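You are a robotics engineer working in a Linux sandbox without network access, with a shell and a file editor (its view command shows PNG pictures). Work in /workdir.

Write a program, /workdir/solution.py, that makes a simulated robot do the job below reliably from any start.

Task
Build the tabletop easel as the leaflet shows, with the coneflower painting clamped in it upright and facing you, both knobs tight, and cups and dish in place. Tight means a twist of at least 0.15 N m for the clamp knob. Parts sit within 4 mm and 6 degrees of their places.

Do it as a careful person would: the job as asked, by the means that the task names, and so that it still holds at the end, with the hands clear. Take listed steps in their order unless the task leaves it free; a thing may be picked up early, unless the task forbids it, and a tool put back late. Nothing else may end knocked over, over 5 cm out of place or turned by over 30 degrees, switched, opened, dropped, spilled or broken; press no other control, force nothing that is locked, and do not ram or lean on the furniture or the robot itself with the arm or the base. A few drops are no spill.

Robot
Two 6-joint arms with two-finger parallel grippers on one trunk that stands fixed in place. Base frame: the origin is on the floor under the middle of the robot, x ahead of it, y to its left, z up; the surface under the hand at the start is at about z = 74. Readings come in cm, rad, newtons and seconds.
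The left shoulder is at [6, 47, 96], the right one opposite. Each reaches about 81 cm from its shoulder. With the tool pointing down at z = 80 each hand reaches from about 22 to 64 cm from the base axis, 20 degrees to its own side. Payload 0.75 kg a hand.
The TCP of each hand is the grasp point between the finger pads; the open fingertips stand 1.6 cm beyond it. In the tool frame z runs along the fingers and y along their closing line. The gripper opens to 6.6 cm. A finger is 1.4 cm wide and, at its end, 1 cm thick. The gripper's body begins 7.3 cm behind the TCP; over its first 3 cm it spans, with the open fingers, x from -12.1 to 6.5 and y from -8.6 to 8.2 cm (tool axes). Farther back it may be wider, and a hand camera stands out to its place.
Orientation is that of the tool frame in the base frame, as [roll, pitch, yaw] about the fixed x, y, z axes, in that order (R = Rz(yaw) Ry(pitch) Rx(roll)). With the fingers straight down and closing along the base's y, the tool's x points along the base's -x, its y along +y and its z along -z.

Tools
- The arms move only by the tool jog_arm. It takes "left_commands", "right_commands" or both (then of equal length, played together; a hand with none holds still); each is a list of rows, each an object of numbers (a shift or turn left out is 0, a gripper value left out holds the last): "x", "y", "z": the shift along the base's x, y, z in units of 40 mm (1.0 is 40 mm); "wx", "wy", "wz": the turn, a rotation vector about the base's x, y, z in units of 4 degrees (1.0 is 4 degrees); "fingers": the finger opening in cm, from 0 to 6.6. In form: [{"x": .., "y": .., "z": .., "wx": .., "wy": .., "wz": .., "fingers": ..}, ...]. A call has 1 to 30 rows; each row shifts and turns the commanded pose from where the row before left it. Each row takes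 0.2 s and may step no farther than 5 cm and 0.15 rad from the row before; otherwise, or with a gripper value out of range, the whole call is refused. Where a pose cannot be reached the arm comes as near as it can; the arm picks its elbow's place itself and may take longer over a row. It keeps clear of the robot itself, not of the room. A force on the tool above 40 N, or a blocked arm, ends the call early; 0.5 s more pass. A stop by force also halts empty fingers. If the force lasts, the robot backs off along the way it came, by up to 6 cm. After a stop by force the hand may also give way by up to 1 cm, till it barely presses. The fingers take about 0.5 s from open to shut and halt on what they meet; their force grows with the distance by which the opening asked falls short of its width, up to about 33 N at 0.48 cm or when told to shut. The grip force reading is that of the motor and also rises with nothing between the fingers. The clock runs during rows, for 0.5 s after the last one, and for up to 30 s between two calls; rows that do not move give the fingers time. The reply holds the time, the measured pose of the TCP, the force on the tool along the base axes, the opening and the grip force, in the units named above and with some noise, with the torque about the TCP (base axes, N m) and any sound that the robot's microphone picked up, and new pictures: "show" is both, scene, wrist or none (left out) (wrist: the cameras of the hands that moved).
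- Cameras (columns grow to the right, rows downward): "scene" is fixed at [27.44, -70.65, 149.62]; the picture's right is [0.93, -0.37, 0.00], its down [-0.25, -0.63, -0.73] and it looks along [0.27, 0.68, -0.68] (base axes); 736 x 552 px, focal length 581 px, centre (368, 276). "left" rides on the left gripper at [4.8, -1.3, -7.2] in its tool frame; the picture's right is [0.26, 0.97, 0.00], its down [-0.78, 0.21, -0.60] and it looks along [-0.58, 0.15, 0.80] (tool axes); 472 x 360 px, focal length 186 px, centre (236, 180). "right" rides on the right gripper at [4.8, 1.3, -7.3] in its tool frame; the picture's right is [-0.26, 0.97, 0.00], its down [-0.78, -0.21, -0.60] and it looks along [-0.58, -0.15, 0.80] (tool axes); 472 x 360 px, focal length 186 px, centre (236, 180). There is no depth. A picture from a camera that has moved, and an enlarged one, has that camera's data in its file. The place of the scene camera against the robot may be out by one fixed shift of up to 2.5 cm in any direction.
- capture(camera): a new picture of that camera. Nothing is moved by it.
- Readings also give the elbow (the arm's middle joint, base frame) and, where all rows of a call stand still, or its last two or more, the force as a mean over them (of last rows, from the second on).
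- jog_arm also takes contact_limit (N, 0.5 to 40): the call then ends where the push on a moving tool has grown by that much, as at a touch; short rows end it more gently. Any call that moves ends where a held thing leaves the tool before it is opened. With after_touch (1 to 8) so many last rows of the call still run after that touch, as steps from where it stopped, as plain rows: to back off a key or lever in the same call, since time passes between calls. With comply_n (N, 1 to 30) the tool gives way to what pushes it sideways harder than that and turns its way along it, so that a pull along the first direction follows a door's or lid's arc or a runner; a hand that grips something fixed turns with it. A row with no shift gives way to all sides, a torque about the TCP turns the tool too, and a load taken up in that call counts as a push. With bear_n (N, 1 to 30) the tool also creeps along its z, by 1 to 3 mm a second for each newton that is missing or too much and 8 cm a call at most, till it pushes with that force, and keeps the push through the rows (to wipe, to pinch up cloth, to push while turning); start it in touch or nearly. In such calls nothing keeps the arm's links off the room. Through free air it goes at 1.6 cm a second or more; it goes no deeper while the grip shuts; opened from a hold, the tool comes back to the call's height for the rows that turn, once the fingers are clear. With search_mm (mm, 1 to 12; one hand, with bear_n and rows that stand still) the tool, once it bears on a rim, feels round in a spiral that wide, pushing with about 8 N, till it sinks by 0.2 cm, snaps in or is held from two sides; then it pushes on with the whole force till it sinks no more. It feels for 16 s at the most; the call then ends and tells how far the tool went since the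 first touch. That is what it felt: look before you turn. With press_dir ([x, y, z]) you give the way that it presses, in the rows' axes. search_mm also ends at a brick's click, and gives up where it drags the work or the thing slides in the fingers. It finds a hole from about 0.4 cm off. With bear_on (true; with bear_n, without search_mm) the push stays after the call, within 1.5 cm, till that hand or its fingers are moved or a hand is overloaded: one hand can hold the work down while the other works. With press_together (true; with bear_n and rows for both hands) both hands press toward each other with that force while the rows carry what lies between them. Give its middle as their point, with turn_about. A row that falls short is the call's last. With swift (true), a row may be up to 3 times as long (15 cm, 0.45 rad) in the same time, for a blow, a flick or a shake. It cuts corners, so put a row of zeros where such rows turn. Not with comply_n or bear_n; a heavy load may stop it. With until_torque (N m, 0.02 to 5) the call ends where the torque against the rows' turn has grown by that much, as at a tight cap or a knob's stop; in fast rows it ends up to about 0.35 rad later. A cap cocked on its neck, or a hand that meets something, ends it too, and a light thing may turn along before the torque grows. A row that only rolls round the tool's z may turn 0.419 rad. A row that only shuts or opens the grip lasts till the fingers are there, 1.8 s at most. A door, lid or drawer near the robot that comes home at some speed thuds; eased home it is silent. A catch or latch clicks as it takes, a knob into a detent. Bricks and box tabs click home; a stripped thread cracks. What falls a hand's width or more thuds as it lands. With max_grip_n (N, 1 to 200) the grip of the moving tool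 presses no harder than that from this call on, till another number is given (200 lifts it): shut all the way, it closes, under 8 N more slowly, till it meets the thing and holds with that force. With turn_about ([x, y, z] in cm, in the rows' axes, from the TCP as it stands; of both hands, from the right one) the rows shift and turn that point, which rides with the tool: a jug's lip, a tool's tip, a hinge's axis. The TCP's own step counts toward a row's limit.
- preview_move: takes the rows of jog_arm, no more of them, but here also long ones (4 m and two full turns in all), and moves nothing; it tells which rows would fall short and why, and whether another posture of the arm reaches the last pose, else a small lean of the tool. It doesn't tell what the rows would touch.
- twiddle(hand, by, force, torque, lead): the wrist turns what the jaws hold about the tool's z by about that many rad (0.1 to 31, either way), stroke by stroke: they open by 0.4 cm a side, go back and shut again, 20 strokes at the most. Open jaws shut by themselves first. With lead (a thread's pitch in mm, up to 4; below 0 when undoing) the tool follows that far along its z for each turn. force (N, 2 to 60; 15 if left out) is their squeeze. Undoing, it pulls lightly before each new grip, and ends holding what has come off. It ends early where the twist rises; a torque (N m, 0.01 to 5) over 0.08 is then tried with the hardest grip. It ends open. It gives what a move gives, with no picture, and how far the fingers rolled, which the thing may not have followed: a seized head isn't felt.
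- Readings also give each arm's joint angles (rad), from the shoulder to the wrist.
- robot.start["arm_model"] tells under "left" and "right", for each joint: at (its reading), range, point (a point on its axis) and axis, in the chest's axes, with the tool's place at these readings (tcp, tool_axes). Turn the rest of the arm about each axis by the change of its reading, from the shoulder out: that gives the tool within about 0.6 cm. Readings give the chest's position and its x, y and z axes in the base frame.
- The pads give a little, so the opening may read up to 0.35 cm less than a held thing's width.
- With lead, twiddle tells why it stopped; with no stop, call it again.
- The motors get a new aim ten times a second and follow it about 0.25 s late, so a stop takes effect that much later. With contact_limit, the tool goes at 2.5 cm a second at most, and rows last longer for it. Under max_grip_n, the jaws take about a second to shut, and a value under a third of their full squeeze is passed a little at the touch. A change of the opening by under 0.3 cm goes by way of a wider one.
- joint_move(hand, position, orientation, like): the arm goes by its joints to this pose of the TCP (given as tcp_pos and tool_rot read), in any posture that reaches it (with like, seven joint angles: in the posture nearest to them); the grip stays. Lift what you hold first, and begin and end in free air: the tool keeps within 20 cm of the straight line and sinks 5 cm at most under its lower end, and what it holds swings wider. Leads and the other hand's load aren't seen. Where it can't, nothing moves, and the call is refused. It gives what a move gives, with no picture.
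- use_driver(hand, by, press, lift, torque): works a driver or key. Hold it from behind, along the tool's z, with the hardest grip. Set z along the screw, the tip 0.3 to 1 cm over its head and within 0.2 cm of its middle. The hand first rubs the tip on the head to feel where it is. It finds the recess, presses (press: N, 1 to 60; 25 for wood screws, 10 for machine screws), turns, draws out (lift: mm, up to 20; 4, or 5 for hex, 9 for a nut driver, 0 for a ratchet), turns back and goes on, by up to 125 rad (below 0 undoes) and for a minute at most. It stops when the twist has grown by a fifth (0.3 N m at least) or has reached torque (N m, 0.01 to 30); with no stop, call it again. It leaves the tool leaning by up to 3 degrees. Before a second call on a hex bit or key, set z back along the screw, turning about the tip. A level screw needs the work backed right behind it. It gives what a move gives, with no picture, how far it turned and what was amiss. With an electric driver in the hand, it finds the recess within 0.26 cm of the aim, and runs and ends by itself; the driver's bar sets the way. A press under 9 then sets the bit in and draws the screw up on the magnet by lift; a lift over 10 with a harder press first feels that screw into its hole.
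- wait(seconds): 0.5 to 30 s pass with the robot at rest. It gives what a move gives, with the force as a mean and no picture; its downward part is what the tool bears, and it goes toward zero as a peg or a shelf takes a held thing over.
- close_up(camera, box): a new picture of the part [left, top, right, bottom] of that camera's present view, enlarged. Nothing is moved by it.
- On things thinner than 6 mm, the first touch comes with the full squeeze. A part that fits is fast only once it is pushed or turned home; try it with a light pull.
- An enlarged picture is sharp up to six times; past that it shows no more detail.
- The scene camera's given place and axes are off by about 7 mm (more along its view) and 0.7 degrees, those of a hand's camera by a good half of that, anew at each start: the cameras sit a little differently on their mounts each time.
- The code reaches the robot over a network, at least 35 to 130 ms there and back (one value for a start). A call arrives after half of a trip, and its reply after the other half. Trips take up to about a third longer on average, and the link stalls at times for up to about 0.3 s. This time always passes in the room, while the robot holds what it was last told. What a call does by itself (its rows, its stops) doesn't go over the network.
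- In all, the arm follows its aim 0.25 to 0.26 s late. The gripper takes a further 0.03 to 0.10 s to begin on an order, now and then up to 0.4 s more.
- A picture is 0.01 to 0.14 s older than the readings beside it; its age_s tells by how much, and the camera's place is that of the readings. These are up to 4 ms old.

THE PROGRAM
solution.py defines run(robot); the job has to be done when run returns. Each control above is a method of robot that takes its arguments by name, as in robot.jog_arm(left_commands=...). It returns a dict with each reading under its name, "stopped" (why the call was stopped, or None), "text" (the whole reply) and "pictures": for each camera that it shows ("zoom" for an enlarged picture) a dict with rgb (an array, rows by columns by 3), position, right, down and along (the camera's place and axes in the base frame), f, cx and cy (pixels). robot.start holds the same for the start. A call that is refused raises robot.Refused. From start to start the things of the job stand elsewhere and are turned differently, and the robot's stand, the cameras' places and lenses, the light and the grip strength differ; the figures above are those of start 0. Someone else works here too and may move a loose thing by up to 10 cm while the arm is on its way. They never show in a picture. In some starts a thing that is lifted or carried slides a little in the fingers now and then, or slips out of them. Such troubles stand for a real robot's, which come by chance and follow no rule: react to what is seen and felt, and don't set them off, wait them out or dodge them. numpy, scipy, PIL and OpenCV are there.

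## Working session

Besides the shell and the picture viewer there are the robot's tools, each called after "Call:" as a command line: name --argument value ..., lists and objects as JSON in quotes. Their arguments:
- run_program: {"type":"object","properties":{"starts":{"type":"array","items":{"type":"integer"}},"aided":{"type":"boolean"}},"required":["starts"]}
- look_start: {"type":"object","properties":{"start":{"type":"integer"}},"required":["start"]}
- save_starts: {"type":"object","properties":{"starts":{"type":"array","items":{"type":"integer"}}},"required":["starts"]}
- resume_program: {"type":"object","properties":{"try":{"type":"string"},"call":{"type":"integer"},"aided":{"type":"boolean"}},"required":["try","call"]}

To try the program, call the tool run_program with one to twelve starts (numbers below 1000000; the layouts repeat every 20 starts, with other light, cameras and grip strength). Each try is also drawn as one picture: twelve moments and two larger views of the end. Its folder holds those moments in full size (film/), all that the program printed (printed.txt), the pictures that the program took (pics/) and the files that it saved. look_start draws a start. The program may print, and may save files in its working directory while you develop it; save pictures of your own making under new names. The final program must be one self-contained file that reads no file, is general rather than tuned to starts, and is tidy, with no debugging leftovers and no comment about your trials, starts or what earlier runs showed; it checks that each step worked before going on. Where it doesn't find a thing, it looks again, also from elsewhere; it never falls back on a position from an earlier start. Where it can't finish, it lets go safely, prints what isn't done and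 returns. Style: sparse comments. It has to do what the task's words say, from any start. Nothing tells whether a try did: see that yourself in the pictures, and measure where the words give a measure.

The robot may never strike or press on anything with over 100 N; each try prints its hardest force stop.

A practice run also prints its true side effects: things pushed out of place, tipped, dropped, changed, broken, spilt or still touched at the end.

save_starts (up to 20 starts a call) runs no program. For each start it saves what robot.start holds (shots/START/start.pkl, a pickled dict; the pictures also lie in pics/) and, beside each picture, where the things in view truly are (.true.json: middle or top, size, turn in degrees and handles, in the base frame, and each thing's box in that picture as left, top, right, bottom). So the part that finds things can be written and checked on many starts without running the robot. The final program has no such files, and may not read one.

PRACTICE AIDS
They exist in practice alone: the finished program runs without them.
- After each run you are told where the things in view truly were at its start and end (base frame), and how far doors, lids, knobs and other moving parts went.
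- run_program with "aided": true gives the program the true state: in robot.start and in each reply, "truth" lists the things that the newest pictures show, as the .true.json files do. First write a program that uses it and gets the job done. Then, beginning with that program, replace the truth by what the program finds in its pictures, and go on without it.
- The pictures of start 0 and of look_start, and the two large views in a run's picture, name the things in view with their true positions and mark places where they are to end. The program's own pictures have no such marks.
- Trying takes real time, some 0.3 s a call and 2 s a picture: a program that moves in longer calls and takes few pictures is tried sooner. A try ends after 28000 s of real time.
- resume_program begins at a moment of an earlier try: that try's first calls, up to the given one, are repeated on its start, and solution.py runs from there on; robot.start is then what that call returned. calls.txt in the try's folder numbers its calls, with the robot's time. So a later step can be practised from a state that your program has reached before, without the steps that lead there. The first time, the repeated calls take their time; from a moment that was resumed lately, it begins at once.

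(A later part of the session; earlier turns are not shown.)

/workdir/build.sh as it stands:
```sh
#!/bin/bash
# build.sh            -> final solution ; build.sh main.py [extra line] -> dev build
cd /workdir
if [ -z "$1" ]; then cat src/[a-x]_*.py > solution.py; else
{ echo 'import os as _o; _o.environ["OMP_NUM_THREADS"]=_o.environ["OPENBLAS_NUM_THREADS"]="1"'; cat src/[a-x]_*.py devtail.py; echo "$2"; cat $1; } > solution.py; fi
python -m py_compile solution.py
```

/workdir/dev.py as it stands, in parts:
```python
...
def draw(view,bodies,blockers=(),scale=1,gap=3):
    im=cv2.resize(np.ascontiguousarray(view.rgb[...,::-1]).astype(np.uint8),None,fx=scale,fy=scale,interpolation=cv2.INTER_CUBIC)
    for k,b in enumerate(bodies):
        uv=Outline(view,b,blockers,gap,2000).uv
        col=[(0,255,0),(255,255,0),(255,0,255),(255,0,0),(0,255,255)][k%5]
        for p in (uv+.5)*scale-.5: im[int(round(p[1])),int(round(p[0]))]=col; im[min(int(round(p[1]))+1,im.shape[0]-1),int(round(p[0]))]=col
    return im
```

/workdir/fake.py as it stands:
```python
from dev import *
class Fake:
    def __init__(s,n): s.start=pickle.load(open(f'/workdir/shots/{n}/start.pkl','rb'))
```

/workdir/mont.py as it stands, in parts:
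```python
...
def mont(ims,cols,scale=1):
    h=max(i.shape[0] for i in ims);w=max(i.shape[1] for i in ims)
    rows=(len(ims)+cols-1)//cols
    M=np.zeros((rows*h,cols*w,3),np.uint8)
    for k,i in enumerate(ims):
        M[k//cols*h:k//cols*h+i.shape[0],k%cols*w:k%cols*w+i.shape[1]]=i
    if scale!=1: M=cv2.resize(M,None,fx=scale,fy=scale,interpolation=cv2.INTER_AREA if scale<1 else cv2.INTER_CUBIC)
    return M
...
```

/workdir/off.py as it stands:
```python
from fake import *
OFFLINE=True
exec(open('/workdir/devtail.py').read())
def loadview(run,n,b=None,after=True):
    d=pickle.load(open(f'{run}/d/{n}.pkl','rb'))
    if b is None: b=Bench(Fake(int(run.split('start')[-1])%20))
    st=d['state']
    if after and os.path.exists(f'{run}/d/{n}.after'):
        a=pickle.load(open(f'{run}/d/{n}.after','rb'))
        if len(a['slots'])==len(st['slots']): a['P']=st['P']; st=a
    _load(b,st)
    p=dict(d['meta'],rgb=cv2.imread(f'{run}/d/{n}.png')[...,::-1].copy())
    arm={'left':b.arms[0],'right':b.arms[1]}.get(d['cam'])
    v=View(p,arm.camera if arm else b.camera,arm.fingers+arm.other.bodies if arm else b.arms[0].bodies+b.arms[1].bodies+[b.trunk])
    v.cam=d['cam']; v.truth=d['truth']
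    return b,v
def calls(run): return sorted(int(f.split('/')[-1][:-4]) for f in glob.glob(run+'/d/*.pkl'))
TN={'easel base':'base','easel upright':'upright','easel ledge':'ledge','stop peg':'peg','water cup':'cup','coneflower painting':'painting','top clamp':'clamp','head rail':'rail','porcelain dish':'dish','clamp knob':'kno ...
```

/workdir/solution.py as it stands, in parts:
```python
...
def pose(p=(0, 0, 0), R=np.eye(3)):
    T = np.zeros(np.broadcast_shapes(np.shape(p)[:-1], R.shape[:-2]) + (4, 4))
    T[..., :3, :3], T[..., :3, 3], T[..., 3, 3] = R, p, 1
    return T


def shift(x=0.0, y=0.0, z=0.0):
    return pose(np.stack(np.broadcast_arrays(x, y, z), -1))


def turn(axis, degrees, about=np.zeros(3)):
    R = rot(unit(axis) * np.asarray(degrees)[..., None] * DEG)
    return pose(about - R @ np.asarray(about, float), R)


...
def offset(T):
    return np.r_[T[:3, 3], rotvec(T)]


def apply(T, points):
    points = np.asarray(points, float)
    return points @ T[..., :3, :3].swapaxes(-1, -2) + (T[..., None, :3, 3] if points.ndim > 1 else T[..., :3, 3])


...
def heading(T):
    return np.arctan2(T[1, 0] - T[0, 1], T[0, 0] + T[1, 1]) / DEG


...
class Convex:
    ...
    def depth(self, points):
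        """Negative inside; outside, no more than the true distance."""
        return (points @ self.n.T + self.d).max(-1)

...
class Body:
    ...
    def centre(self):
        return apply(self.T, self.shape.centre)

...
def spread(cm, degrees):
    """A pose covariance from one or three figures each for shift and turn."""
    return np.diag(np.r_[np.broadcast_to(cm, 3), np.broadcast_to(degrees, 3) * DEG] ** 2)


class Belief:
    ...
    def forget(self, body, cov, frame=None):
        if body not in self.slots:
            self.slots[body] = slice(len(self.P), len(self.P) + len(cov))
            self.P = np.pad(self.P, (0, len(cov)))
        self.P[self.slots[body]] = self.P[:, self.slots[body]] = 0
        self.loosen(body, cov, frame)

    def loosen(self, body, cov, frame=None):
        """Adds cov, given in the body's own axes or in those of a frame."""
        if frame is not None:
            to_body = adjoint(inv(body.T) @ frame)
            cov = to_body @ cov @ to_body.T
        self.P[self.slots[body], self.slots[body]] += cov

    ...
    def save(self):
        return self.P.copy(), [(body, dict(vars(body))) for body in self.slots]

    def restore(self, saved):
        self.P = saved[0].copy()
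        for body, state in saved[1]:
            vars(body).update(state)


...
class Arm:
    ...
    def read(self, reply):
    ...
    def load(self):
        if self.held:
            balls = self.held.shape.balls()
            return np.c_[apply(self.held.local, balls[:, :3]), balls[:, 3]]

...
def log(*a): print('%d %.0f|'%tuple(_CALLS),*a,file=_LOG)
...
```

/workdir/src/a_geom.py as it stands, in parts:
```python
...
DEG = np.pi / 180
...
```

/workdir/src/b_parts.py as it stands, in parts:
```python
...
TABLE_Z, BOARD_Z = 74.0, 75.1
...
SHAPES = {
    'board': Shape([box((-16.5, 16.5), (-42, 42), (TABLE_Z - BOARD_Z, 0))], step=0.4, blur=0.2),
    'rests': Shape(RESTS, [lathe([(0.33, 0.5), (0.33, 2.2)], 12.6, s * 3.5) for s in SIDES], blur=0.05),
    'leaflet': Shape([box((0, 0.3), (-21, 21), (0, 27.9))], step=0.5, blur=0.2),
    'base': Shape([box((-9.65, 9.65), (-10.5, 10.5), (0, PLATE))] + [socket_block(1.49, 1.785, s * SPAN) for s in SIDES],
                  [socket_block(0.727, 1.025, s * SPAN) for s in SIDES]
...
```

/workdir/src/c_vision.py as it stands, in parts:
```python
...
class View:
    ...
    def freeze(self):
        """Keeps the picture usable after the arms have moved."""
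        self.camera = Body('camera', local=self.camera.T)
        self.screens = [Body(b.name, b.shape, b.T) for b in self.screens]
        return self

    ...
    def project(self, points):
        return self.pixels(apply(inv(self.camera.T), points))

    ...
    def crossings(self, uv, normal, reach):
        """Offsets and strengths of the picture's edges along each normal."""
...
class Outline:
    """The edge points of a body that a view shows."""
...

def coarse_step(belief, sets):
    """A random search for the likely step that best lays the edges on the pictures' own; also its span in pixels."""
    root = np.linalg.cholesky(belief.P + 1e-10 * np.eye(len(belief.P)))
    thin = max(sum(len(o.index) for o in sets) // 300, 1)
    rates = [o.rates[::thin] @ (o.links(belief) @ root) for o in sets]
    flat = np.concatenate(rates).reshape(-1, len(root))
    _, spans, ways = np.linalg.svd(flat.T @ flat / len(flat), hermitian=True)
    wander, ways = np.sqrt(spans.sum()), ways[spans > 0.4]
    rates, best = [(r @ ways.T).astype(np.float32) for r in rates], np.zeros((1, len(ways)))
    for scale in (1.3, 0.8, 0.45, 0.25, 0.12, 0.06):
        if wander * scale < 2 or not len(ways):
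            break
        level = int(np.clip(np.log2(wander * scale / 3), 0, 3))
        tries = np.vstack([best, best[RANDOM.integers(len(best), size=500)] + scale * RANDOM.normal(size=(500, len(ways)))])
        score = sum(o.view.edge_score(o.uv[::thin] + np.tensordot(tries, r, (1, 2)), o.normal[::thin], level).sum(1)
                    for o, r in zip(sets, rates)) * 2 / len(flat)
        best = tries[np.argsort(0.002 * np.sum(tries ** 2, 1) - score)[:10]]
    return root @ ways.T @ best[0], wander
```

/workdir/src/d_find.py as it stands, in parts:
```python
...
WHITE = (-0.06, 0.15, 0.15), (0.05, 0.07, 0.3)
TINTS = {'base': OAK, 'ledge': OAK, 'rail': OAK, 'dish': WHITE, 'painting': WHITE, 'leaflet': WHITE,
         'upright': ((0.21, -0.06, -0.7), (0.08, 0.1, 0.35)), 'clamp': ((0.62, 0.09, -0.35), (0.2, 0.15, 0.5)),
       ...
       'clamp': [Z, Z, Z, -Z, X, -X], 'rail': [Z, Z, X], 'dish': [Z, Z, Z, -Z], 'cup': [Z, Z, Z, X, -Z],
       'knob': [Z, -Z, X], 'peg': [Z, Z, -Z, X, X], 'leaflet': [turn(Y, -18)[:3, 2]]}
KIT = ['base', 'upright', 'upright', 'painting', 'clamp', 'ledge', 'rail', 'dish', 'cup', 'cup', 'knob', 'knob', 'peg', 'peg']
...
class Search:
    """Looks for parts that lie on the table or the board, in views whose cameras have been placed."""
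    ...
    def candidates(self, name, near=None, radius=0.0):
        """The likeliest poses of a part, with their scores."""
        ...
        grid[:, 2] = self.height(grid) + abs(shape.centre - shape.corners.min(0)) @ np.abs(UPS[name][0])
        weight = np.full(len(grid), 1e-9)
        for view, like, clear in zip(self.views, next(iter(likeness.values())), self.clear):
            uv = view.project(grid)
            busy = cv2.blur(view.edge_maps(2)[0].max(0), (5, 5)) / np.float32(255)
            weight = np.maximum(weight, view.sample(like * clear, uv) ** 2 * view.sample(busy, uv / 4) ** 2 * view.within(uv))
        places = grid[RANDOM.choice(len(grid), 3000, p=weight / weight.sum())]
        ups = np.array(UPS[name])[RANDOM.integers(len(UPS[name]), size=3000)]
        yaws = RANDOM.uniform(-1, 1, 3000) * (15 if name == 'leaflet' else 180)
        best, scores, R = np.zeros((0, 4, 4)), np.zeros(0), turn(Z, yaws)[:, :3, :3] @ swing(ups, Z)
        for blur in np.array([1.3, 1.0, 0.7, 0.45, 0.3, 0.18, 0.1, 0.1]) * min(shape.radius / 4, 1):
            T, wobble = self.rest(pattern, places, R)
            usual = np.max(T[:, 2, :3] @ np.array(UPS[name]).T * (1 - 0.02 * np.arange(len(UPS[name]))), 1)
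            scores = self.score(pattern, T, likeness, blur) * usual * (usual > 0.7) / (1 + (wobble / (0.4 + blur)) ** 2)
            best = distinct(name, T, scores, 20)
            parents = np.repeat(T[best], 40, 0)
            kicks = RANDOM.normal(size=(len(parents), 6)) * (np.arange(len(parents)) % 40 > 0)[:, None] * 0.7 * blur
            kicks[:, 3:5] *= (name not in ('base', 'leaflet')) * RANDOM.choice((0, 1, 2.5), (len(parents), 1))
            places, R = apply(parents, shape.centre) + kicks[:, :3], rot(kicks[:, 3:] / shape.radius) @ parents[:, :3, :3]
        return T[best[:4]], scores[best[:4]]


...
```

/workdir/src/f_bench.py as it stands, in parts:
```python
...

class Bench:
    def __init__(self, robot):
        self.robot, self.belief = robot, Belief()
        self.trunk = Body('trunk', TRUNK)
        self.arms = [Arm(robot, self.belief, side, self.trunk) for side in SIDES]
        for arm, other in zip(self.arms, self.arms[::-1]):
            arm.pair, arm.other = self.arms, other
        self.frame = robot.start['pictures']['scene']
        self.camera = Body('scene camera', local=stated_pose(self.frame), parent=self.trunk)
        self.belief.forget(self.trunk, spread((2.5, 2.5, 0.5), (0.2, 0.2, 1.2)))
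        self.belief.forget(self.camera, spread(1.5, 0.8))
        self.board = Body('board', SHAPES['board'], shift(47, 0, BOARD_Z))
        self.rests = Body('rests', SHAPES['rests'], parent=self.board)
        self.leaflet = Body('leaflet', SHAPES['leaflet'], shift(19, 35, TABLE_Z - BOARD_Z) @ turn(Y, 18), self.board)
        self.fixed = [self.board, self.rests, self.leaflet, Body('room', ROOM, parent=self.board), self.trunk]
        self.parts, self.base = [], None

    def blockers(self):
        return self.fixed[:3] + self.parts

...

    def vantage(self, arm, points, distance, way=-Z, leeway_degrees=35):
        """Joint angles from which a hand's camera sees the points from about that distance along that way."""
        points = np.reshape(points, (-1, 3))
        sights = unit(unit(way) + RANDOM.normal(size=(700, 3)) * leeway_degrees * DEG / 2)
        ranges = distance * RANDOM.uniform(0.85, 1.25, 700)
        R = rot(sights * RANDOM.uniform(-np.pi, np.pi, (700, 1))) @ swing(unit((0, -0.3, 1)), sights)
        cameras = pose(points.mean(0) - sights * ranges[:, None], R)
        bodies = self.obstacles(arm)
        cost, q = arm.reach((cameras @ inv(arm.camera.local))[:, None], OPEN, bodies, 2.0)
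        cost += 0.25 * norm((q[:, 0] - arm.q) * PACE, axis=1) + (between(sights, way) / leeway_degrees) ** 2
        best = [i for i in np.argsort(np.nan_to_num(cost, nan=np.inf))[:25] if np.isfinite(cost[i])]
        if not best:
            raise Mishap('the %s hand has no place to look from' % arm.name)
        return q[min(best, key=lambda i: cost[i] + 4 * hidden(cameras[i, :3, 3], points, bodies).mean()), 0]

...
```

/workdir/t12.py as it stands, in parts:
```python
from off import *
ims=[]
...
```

View /workdir/v/a.png

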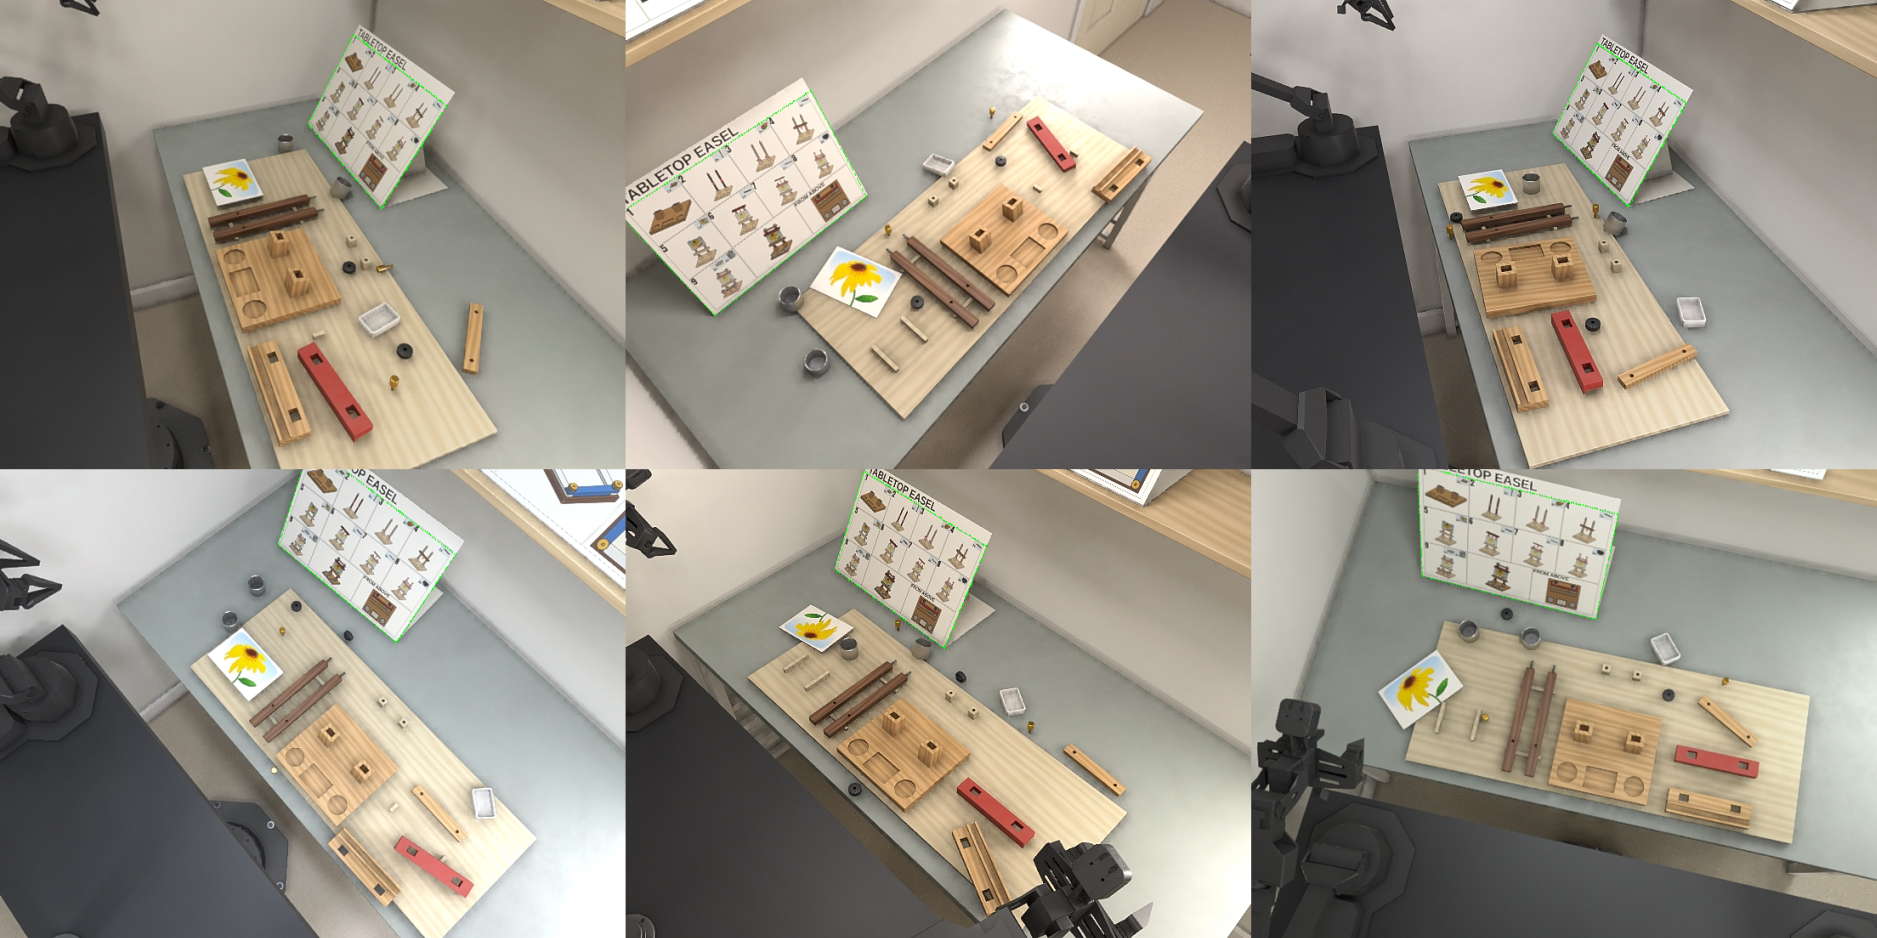

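```bash
cd /workdir; python - <<'E'
p='/workdir/src/b_parts.py'; s=open(p).read()
s=s.replace("(0, 27.9))], step=0.5","(0, 29.7))], step=0.5")
open(p,'w').write(s)
p='/workdir/src/d_find.py'; s=open(p).read()
s=s.replace(", 'painting': WHITE, 'leaflet': WHITE,",", 'painting': WHITE,").replace(", 'leaflet': [turn(Y, -18)[:3, 2]]","")
s=s.replace("RANDOM.uniform(-1, 1, 3000) * (15 if name == 'leaflet' else 180)","RANDOM.uniform(-180, 180, 3000)").replace("(name not in ('base', 'leaflet'))","(name != 'base')")
s=s.replace("best, scores, R = np.zeros((0, 4, 4)), np.zeros(0), turn(Z, yaws)","R = turn(Z, yaws)")
open(p,'w').write(s)
p='/workdir/src/c_vision.py'; s=open(p).read()
s=s.replace('''def coarse_step(''','''def matches(views, body, blockers):
    """For each edge point of the body that the views show, how well the picture bears it out."""
    found = [np.zeros(0)]
    for o in (Outline(view, body, blockers, 2.5, 900) for view in views):
        if len(o.index):
            where, strength = o.view.crossings(o.uv, o.normal, 2)
            noise = 0.6 + (body.shape.blur * o.view.f / o.depth[:, None]) ** 2
            found.append((np.minimum(strength * 1.6, 1) * np.exp(-0.5 * where ** 2 / noise)).max(1))
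    return np.concatenate(found)


def coarse_step(''')
open(p,'w').write(s)
p='/workdir/src/f_bench.py'; s=open(p).read()
s=s.replace("shift(19, 35, TABLE_Z - BOARD_Z) @ turn(Y, 18), self.board)","shift(23, 35, TABLE_Z - BOARD_Z) @ turn(Y, 27), self.board)")
s=s.replace('''    def vantage(''','''    def find_leaflet(self, view):
        self.belief.forget(self.leaflet, spread(0, 0))
        self.belief.loosen(self.leaflet, spread((3, 4, 0.05), (0.1, 0.7, 4)), pose(self.leaflet.T[:3, 3]))
        if not any(self.fit([view], [self.leaflet], 0.55)[0] >= 0.55 for _ in range(4)):
            self.leaflet.local = shift(-4) @ self.leaflet.local

    def adopt(self, part, poses, views, least=0.55):
        """Fits the part from each of these poses and keeps the one that the views bear out best."""
        before, results = self.belief.save(), []
        for T, favour in poses:
            part.local, part.parent = T, None
            self.belief.forget(part, spread(0, 0))
            doubt = spread((0.4, 0.4, 0.02), (0.1, 0.1, 2)) if part is self.base else spread((0.3, 0.3, 0.15), 25 / (2 + part.shape.radius))
            self.belief.loosen(part, doubt, pose(part.centre))
            self.fit(views, [part], 0.3)
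            match = matches(views, part, self.blockers())
            if len(match) > 12 and match.mean() > least:
                results.append((favour * np.sum(match - 0.45), self.belief.save()))
            log('   ',part.name,'%.2f'%favour,len(match),'%.2f %.0f'%(match.mean(),np.sum(match-.45)),part.T[2,:3].round(2),part.centre.round(1)) #DEV
            self.belief.restore(before)
        if results:
            self.belief.restore(max(results, key=lambda result: result[0])[1])
        return bool(results)

    def vantage(''')
s=s.replace('''class Bench:''','''class Part(Body):
    def __init__(self, name):
        super().__init__(name, SHAPES[name])
        self.placed = False


class Bench:''')
open(p,'w').write(s)
E
sed -i 's/cat src\/\[a-x\]_\*.py > solution.py; else/cat src\/[a-x]_*.py | grep -v "#DEV" > solution.py; else/' build.sh
cat > t10.py <<'E'
from off import *
import __main__
fit=_fit
for run in sys.argv[1:]:
    b=None; vs=[]; tr={}
    for n in calls(run):
        d=pickle.load(open(f'{run}/d/{n}.pkl','rb'))
        for t in d['truth'] or []: tr[(t['name'],tuple(t['centre']))]=t
    for n in calls(run)[:5]:
        b,v=loadview(run,n,b); vs.append(v.freeze())
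    tb=[t for t in tr.values() if t['name']=='easel board'][0]; W=b.board.T@inv(shift(*tb['centre'][:2],BOARD_Z)@turn(Z,tb['yaw']+90))
    b.parts=[]; b.find_leaflet(vs[0]); t=[t for t in tr.values() if 'leaf' in t['name']][0]; print('leaflet',offset(inv(W@shift(*t['centre'][:2],74)@turn(Z,t['yaw']+90)@shift(-9.65)@turn(Y,27))@b.leaflet.T))
    t0=time.time(); S=Search(vs[1:],b.board,[b.board,b.rests],[]); print(run)
    for name in KIT:
        T,sc=S.candidates(name)
        p=Part(name); b.belief.forget(p,spread(0,0))
        if name=='base': b.base=p
        if not b.adopt(p,[(a,c) for a,c in zip(T,sc) if c>.7*sc[0]],vs[1:]): print('  MISSING',name); continue
        b.parts.append(p); S.known.append(p)
        c=[(norm((apply(W,t['centre'])-p.centre)[:2]),t) for t in tr.values() if TN.get(t['name'])==name]
        e,t=min(c,key=lambda x:x[0]) if c else (-1,{})
        print('  %-9s'%name,sc.round(2),'err %.2f'%e,'dz %.2f'%(p.centre[2]-t['centre'][2]),'up',p.T[2,:3].round(2),'tilt',t.get('tilt'),'yaw %.0f %.0f'%(heading(p.T),t['yaw']+90),'%.1fs'%(time.time()-t0))
    cv2.imwrite('v/det_%s.png'%run.split('start')[-1],mont([draw(v,b.parts,b.parts) for v in vs[1:]],2))
E
sed -i 's/^from off import \*/exec(open("off.py").read())/' t10.py; sed -i 's/^from fake import \*/exec(open("dev.py").read()); exec(open("fake.py").read().split("\\n",1)[1])/' off.py
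python t10.py runs/011_start14 & python t10.py runs/011_start0 > v/o.txt; wait; grep -v '|' v/o.txt
```

```text
leaflet [ 1.46  0.71  0.74 -0.    0.02  0.  ]
runs/011_start14
0 0|     base 0.37 2631 0.84 1025 [0. 0. 1.] [41.4  1.1 78.2]
  base      [0.37 0.19 0.14 0.13] err 0.13 dz -0.13 up [0. 0. 1.] tilt 0 yaw -0 0 2.5s
0 0|     upright 0.45 993 0.59 144 [-1.   -0.01  0.01] [45.2 15.8 76.9]
0 0|     upright 0.42 905 0.60 138 [ 1.   -0.05  0.01] [45.2 20.7 76.9]
0 0|     upright 0.42 996 0.61 164 [ 1.   -0.03  0.01] [45.2 15.8 76.9]
  upright   [0.45 0.42 0.42 0.22] err 0.11 dz 0.27 up [ 1.   -0.03  0.01] tilt 90 yaw -179 0 4.0s
0 0|     upright 0.35 901 0.58 119 [-0.95 -0.3   0.01] [45.2 20.9 76.8]
  upright   [0.35 0.24 0.18 0.17] err 0.06 dz 0.23 up [-0.95 -0.3   0.01] tilt 90 yaw -18 0 5.2s
0 0|     painting 0.48 689 0.84 267 [-0.99  0.12  0.01] [52.1 44.1 75.2]
  painting  [0.48 0.28 0.26 0.13] err 0.01 dz 0.03 up [-0.99  0.12  0.01] tilt 7 yaw -168 185 6.9s
0 0|     clamp 0.37 1042 0.62 173 [ 0.01 -0.    1.  ] [ 43.9 -22.6  77. ]
0 0|     clamp 0.34 1469 0.48 41 [ 0.2   0.05 -0.98] [ 44.  -22.3  76.7]
0 0|     clamp 0.33 1182 0.56 127 [ 0.15 -0.03 -0.99] [ 44.4 -22.3  76.5]
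0 0|     clamp 0.32 963 0.54 87 [0.91 0.02 0.41] [ 43.  -22.9  77.4]
  clamp     [0.37 0.34 0.33 0.32] err 0.14 dz 0.26 up [ 0.01 -0.    1.  ] tilt 0 yaw -180 0 8.4s
0 0|     ledge 0.43 1331 0.90 599 [-0.01 -0.    1.  ] [ 33.6 -28.4  76.3]
0 0|     ledge 0.42 332 0.74 97 [-0.99 -0.02  0.14] [ 32.6 -32.9  77.8]
0 0|     ledge 0.40 406 0.91 189 [ 0.97  0.   -0.24] [ 32.1 -33.6  77.9]
0 0|     ledge 0.39 373 0.68 87 [0.98 0.01 0.22] [ 32.9 -33.   77.9]
  ledge     [0.43 0.42 0.4  0.39] err 0.15 dz 0.12 up [-0.01 -0.    1.  ] tilt 0 yaw 155 155 9.4s
0 0|     rail 0.41 467 0.94 229 [0.   0.01 1.  ] [ 67.4 -30.2  74.6]
0 0|     rail 0.38 465 0.94 229 [-0.   -0.01  1.  ] [ 67.4 -30.2  74.6]
0 0|     rail 0.33 306 0.69 73 [0.84 0.01 0.54] [ 66.8 -30.5  75.3]
0 0|     rail 0.29 432 0.63 77 [ 0.53 -0.    0.85] [ 67.6 -30.3  75.2]
  rail      [0.41 0.38 0.33 0.29] err 0.13 dz 0.01 up [0.   0.01 1.  ] tilt 0 yaw -3 177 10.4s
0 0|     dish 0.39 395 0.75 118 [-0.06 -0.    1.  ] [69.  -6.1 74.9]
0 0|     dish 0.37 167 0.75 51 [ 0.06  0.02 -1.  ] [69.2 -5.9 74.9]
0 0|     dish 0.37 164 0.68 38 [ 0.02 -0.03 -1.  ] [69.  -6.  75.1]
0 0|     dish 0.36 391 0.75 116 [0.04 0.   1.  ] [69.1 -6.  74.8]
  dish      [0.39 0.37 0.37 0.36] err 0.14 dz 0.04 up [-0.06 -0.    1.  ] tilt 0 yaw 146 147 11.8s
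0 0|     cup 0.34 378 0.71 97 [0.01 0.04 1.  ] [52.2 31.3 76.9]
0 0|     cup 0.31 160 0.80 56 [ 0.02  0.05 -1.  ] [52.2 31.3 76.9]
0 0|     cup 0.28 173 0.78 58 [ 0.34  0.29 -0.89] [65.  19.5 76.4]
0 0|     cup 0.27 208 0.77 66 [ 0.99 -0.02 -0.12] [52.  31.  77.2]
  cup       [0.34 0.31 0.28 0.27] err 0.05 dz -0.04 up [0.01 0.04 1.  ] tilt 0 yaw -167 169 13.3s
0 0|     cup 0.31 269 0.79 93 [ 0.3  -0.36  0.88] [65.  19.4 76.3]
  cup       [0.31 0.21 0.2  0.19] err 0.09 dz -0.16 up [ 0.3  -0.36  0.88] tilt 25 yaw -127 167 14.2s
0 0|     knob 0.43 123 0.81 45 [-0.01  0.02  1.  ] [28.4  1.9 74.8]
0 0|     knob 0.30 148 0.60 23 [ 0.99  0.16 -0.02] [66.   7.4 75.3]
  knob      [0.43 0.3  0.29 0.29] err 0.04 dz 0.04 up [-0.01  0.02  1.  ] tilt 0 yaw -64 -67 15.2s
0 0|     knob 0.33 146 0.64 28 [ 1.   -0.05  0.04] [66.   7.3 75.4]
0 0|     knob 0.31 150 0.44 -2 [-0.28  0.31  0.91] [65.8  7.4 75. ]
0 0|     knob 0.29 139 0.42 -4 [0.91 0.28 0.31] [65.9  7.5 75.3]
0 0|     knob 0.29 153 0.61 25 [ 0.98  0.18 -0.06] [66.   7.2 75.5]
  knob      [0.33 0.31 0.29 0.29] err 0.34 dz 0.16 up [ 1.   -0.05  0.04] tilt 90 yaw 1 -3 16.2s
0 0|     peg 0.37 111 0.91 51 [-0.01  0.01  1.  ] [ 65.6 -14.   75.8]
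0 0|     peg 0.34 103 0.89 46 [0.03 0.03 1.  ] [66.7 29.8 75.8]
  peg       [0.37 0.34 0.21 0.18] err 0.07 dz 0.06 up [-0.01  0.01  1.  ] tilt 0 yaw -134 160 16.9s
0 0|     peg 0.36 99 0.87 42 [-0.03  0.01  1.  ] [66.7 29.8 75.8]
  peg       [0.36 0.21 0.2  0.19] err 0.04 dz 0.05 up [-0.03  0.01  1.  ] tilt 0 yaw -135 -85 17.7s
leaflet [ 1.56  1.15  0.81 -0.    0.02  0.01]
runs/011_start0
  base      [0.42 0.2  0.19 0.18] err 0.22 dz -0.12 up [0. 0. 1.] tilt 0 yaw -0 0 2.4s
  upright   [0.35 0.35 0.34 0.28] err 0.36 dz 0.34 up [ 0.99 -0.16  0.  ] tilt 90 yaw -171 0 4.4s
  upright   [0.35 0.23 0.22 0.22] err 0.24 dz 0.23 up [ 1.   -0.07 -0.01] tilt 90 yaw -175 0 5.7s
  painting  [0.59 0.26 0.2  0.19] err 0.08 dz 0.05 up [-1. -0.  0.] tilt 0 yaw -0 0 7.1s
  clamp     [0.4  0.31 0.27 0.26] err 0.05 dz -0.14 up [ 0.01 -0.03  1.  ] tilt 2 yaw 9 9 8.2s
  ledge     [0.46 0.36 0.32 0.31] err 0.08 dz 0.17 up [-0.01  0.    1.  ] tilt 0 yaw -0 0 9.4s
  rail      [0.41 0.39 0.37 0.22] err 0.26 dz -0.05 up [-0.12  0.    0.99] tilt 0 yaw 141 141 10.6s
  dish      [0.46 0.45 0.42 0.39] err 0.07 dz -0.08 up [0.01 0.   1.  ] tilt 0 yaw 102 102 11.8s
  cup       [0.37 0.34 0.31 0.24] err 0.24 dz 0.00 up [ 0.14  0.49 -0.86] tilt 30 yaw -73 131 13.1s
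  cup       [0.37 0.27 0.24 0.24] err 0.07 dz -0.04 up [0.07 0.   1.  ] tilt 0 yaw -98 181 14.1s
  knob      [0.5  0.44 0.36 0.34] err 0.04 dz 0.00 up [ 0.03 -0.03  1.  ] tilt 0 yaw -50 77 15.2s
  knob      [0.43 0.31 0.3  0.3 ] err 0.06 dz -0.00 up [ 0.02 -0.02  1.  ] tilt 0 yaw -77 129 16.2s
  peg       [0.4  0.24 0.2  0.2 ] err 0.04 dz 0.05 up [-0.03 -0.01  1.  ] tilt 0 yaw -160 143 17.1s
  peg       [0.22 0.2  0.19 0.14] err 0.12 dz -0.04 up [0.99 0.04 0.09] tilt 90 yaw -1 -3 18.0s
```

```bash
cd /workdir; python - <<'E'
import cv2
a=cv2.imread('v/det_14.png'); b=cv2.imread('v/det_0.png')
cv2.imwrite('v/a.png',cv2.resize(a[552:552+420,60:660],None,fx=2.5,fy=2.5,interpolation=cv2.INTER_NEAREST))
E
```

```text
(no output)
```

View /workdir/v/a.png

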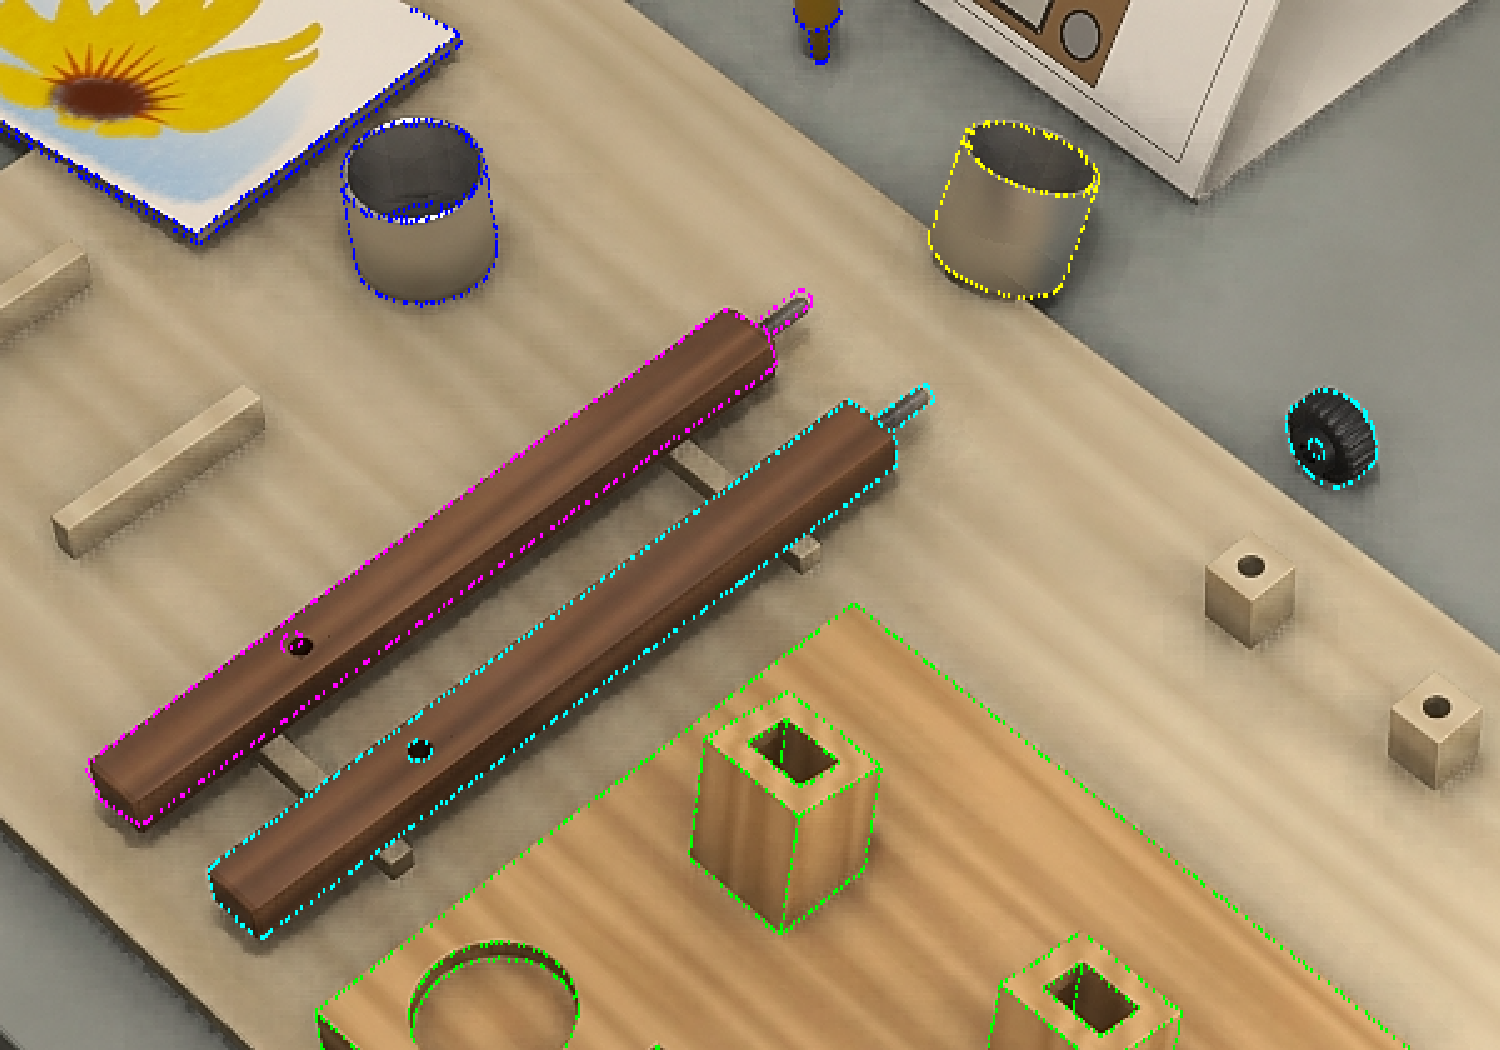

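```bash
cd /workdir; cat > t13.py <<'E'
exec(open("off.py").read())
fit=_fit
for run in sorted(glob.glob('runs/011_*')):
  b=None
  for n in calls(run)[1:]:
    b,v=loadview(run,n,b)
    tb=[t for t in v.truth if t['name']=='easel board']
    if not tb or v.cam=='right': continue
    tb=tb[0]; W=b.board.T@inv(shift(*tb['centre'][:2],BOARD_Z)@turn(Z,tb['yaw']+90))
    for t in [t for t in v.truth if 'upright' in t['name']][:1]:
        p=Part('upright'); p.local=W@shift(*t['centre'])@turn(Z,t['yaw']+90)@turn(Y,90)@shift(z=-12.7); b.belief.forget(p,spread(0,0)); b.belief.loosen(p,spread((.2,.2,.03),(.3,.1,.5)),pose(p.centre))
        r=b.fit([v],[p],.2)
        if r[1]<100: continue
        o=Outline(v,p,b.blockers(),2,2000); w,s=v.crossings(o.uv,o.normal,4); w=w[np.arange(len(w)),s.argmax(1)]
        P=p.shape.P[o.index]; long=np.abs(p.shape.along[o.index][:,2])>.99; long&=P[:,2]<23
        out=np.sign(np.sum((o.uv-v.project(apply(p.T,P*(0,0,1))))*o.normal,1)); e=w*out*o.depth/v.f
        eye=apply(inv(p.T),v.camera.T[:3,3]); res=[]
        for k in np.unique(P[long][:,:2].round(2),axis=0):
            m=long&(np.abs(P[:,:2]-k).max(1)<.02); res.append((k.tolist(),int(m.sum()),round(float(np.median(e[m])),3)))
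        print(run[-7:],n,v.cam,'%.2f'%r[0],'ang %.0f'%(np.arctan2(eye[1],-eye[0])/DEG),'px/cm %.0f'%(v.f/o.depth.mean()),res)
E
python t13.py | cut -c1-170
```

```text
_start0 19 left 0.68 ang 10 px/cm 7 [([-0.58, -1.0], 83, -0.065), ([0.58, 1.0], 77, -0.152)]
_start0 21 left 0.66 ang 23 px/cm 7 [([-0.58, -1.0], 104, 0.028), ([0.58, 1.0], 98, -0.599)]
_start1 19 left 0.61 ang 11 px/cm 6 [([-0.58, -1.0], 81, -0.052), ([0.58, 1.0], 77, -0.186)]
start10 20 left 0.73 ang 8 px/cm 8 [([-0.58, -1.0], 93, -0.046), ([0.58, 1.0], 86, -0.123)]
start13 19 left 0.65 ang 11 px/cm 7 [([-0.58, -1.0], 83, -0.044), ([0.58, 1.0], 78, -0.178)]
start14 16 left 0.82 ang -4 px/cm 6 [([-0.58, 1.0], 82, -0.046), ([0.58, -1.0], 78, -0.025)]
start17 19 left 0.79 ang 5 px/cm 6 [([-0.58, -1.0], 93, -0.058), ([0.58, 1.0], 85, -0.094)]
_start8 17 left 0.82 ang -1 px/cm 7 [([-0.58, -1.0], 103, -0.002), ([-0.58, 1.0], 86, 0.129)]
_start8 19 left 0.66 ang 11 px/cm 7 [([-0.58, -1.0], 88, -0.014), ([0.58, 1.0], 79, -0.192)]
_start8 21 left 0.69 ang 26 px/cm 8 [([-0.58, -1.0], 88, 0.078), ([0.58, 1.0], 99, 0.048)]
```

```bash
cd /workdir; python - <<'E'
s=open('t13.py').read()
s=s.replace("""    tb=[t for t in v.truth if t['name']=='easel board']
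    if not tb or v.cam=='right': continue""","""    tb=[t for m in calls(run) for t in pickle.load(open(f'{run}/d/{m}.pkl','rb'))['truth'] if t['name']=='easel board']
    if not tb or v.cam!='scene': continue""").replace("if r[1]<100","if r[1]<60").replace("calls(run)[1:]","calls(run)[3:5]")
open('t13.py','w').write(s)
E
python t13.py | cut -c1-170; ls runs/005_start*/ | head -30
```

```text
_start0 6 scene 0.63 ang -49 px/cm 14 [([-0.7, 0.88], 159, 0.047), ([0.7, -0.88], 161, 0.093)]
_start0 7 scene 0.58 ang -49 px/cm 17 [([-0.7, 0.88], 157, 0.022), ([0.7, -0.88], 160, 0.119)]
_start1 6 scene 0.69 ang 19 px/cm 14 [([-0.58, -1.0], 161, 0.018), ([0.58, 1.0], 159, 0.023)]
_start1 7 scene 0.75 ang 19 px/cm 12 [([-0.58, -1.0], 147, 0.026), ([0.58, 1.0], 146, 0.036)]
start10 7 scene 0.71 ang -55 px/cm 15 [([-0.7, 0.88], 155, 0.05), ([0.7, -0.88], 159, 0.06)]
start10 8 scene 0.69 ang -55 px/cm 17 [([-0.7, 0.88], 154, 0.044), ([0.7, -0.88], 159, 0.065)]
start13 6 scene 0.86 ang -16 px/cm 12 [([-0.58, 1.0], 148, 0.041), ([0.58, -1.0], 149, 0.028)]
start13 7 scene 0.84 ang -16 px/cm 13 [([-0.58, 1.0], 165, 0.039), ([0.58, -1.0], 156, -0.295)]
start14 7 scene 0.69 ang -35 px/cm 14 [([-0.58, 1.0], 159, 0.068), ([0.58, -1.0], 157, 0.061)]
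start14 8 scene 0.65 ang -35 px/cm 16 [([-0.58, 1.0], 160, 0.06), ([0.58, -1.0], 158, 0.066)]
start17 6 scene 0.79 ang -7 px/cm 12 [([-0.58, 1.0], 143, 0.081), ([0.58, -1.0], 147, 0.018)]
start17 7 scene 0.79 ang -7 px/cm 12 [([-0.58, 1.0], 153, 0.081), ([0.58, -1.0], 150, 0.017)]
_start8 6 scene 0.62 ang -43 px/cm 14 [([-0.58, 1.0], 156, 0.018), ([0.58, -1.0], 133, 0.139)]
_start8 7 scene 0.62 ang -43 px/cm 16 [([-0.58, 1.0], 164, 0.007), ([0.58, -1.0], 128, 0.169)]
runs/005_start0/:
calls.txt
film
film.png
log.pkl
pics
printed.txt
solution.py

runs/005_start1/:
calls.txt
film
film.png
log.pkl
pics
printed.txt
solution.py

runs/005_start13/:
calls.txt
film
film.png
log.pkl
pics
printed.txt
solution.py

runs/005_start18/:
calls.txt
film
```

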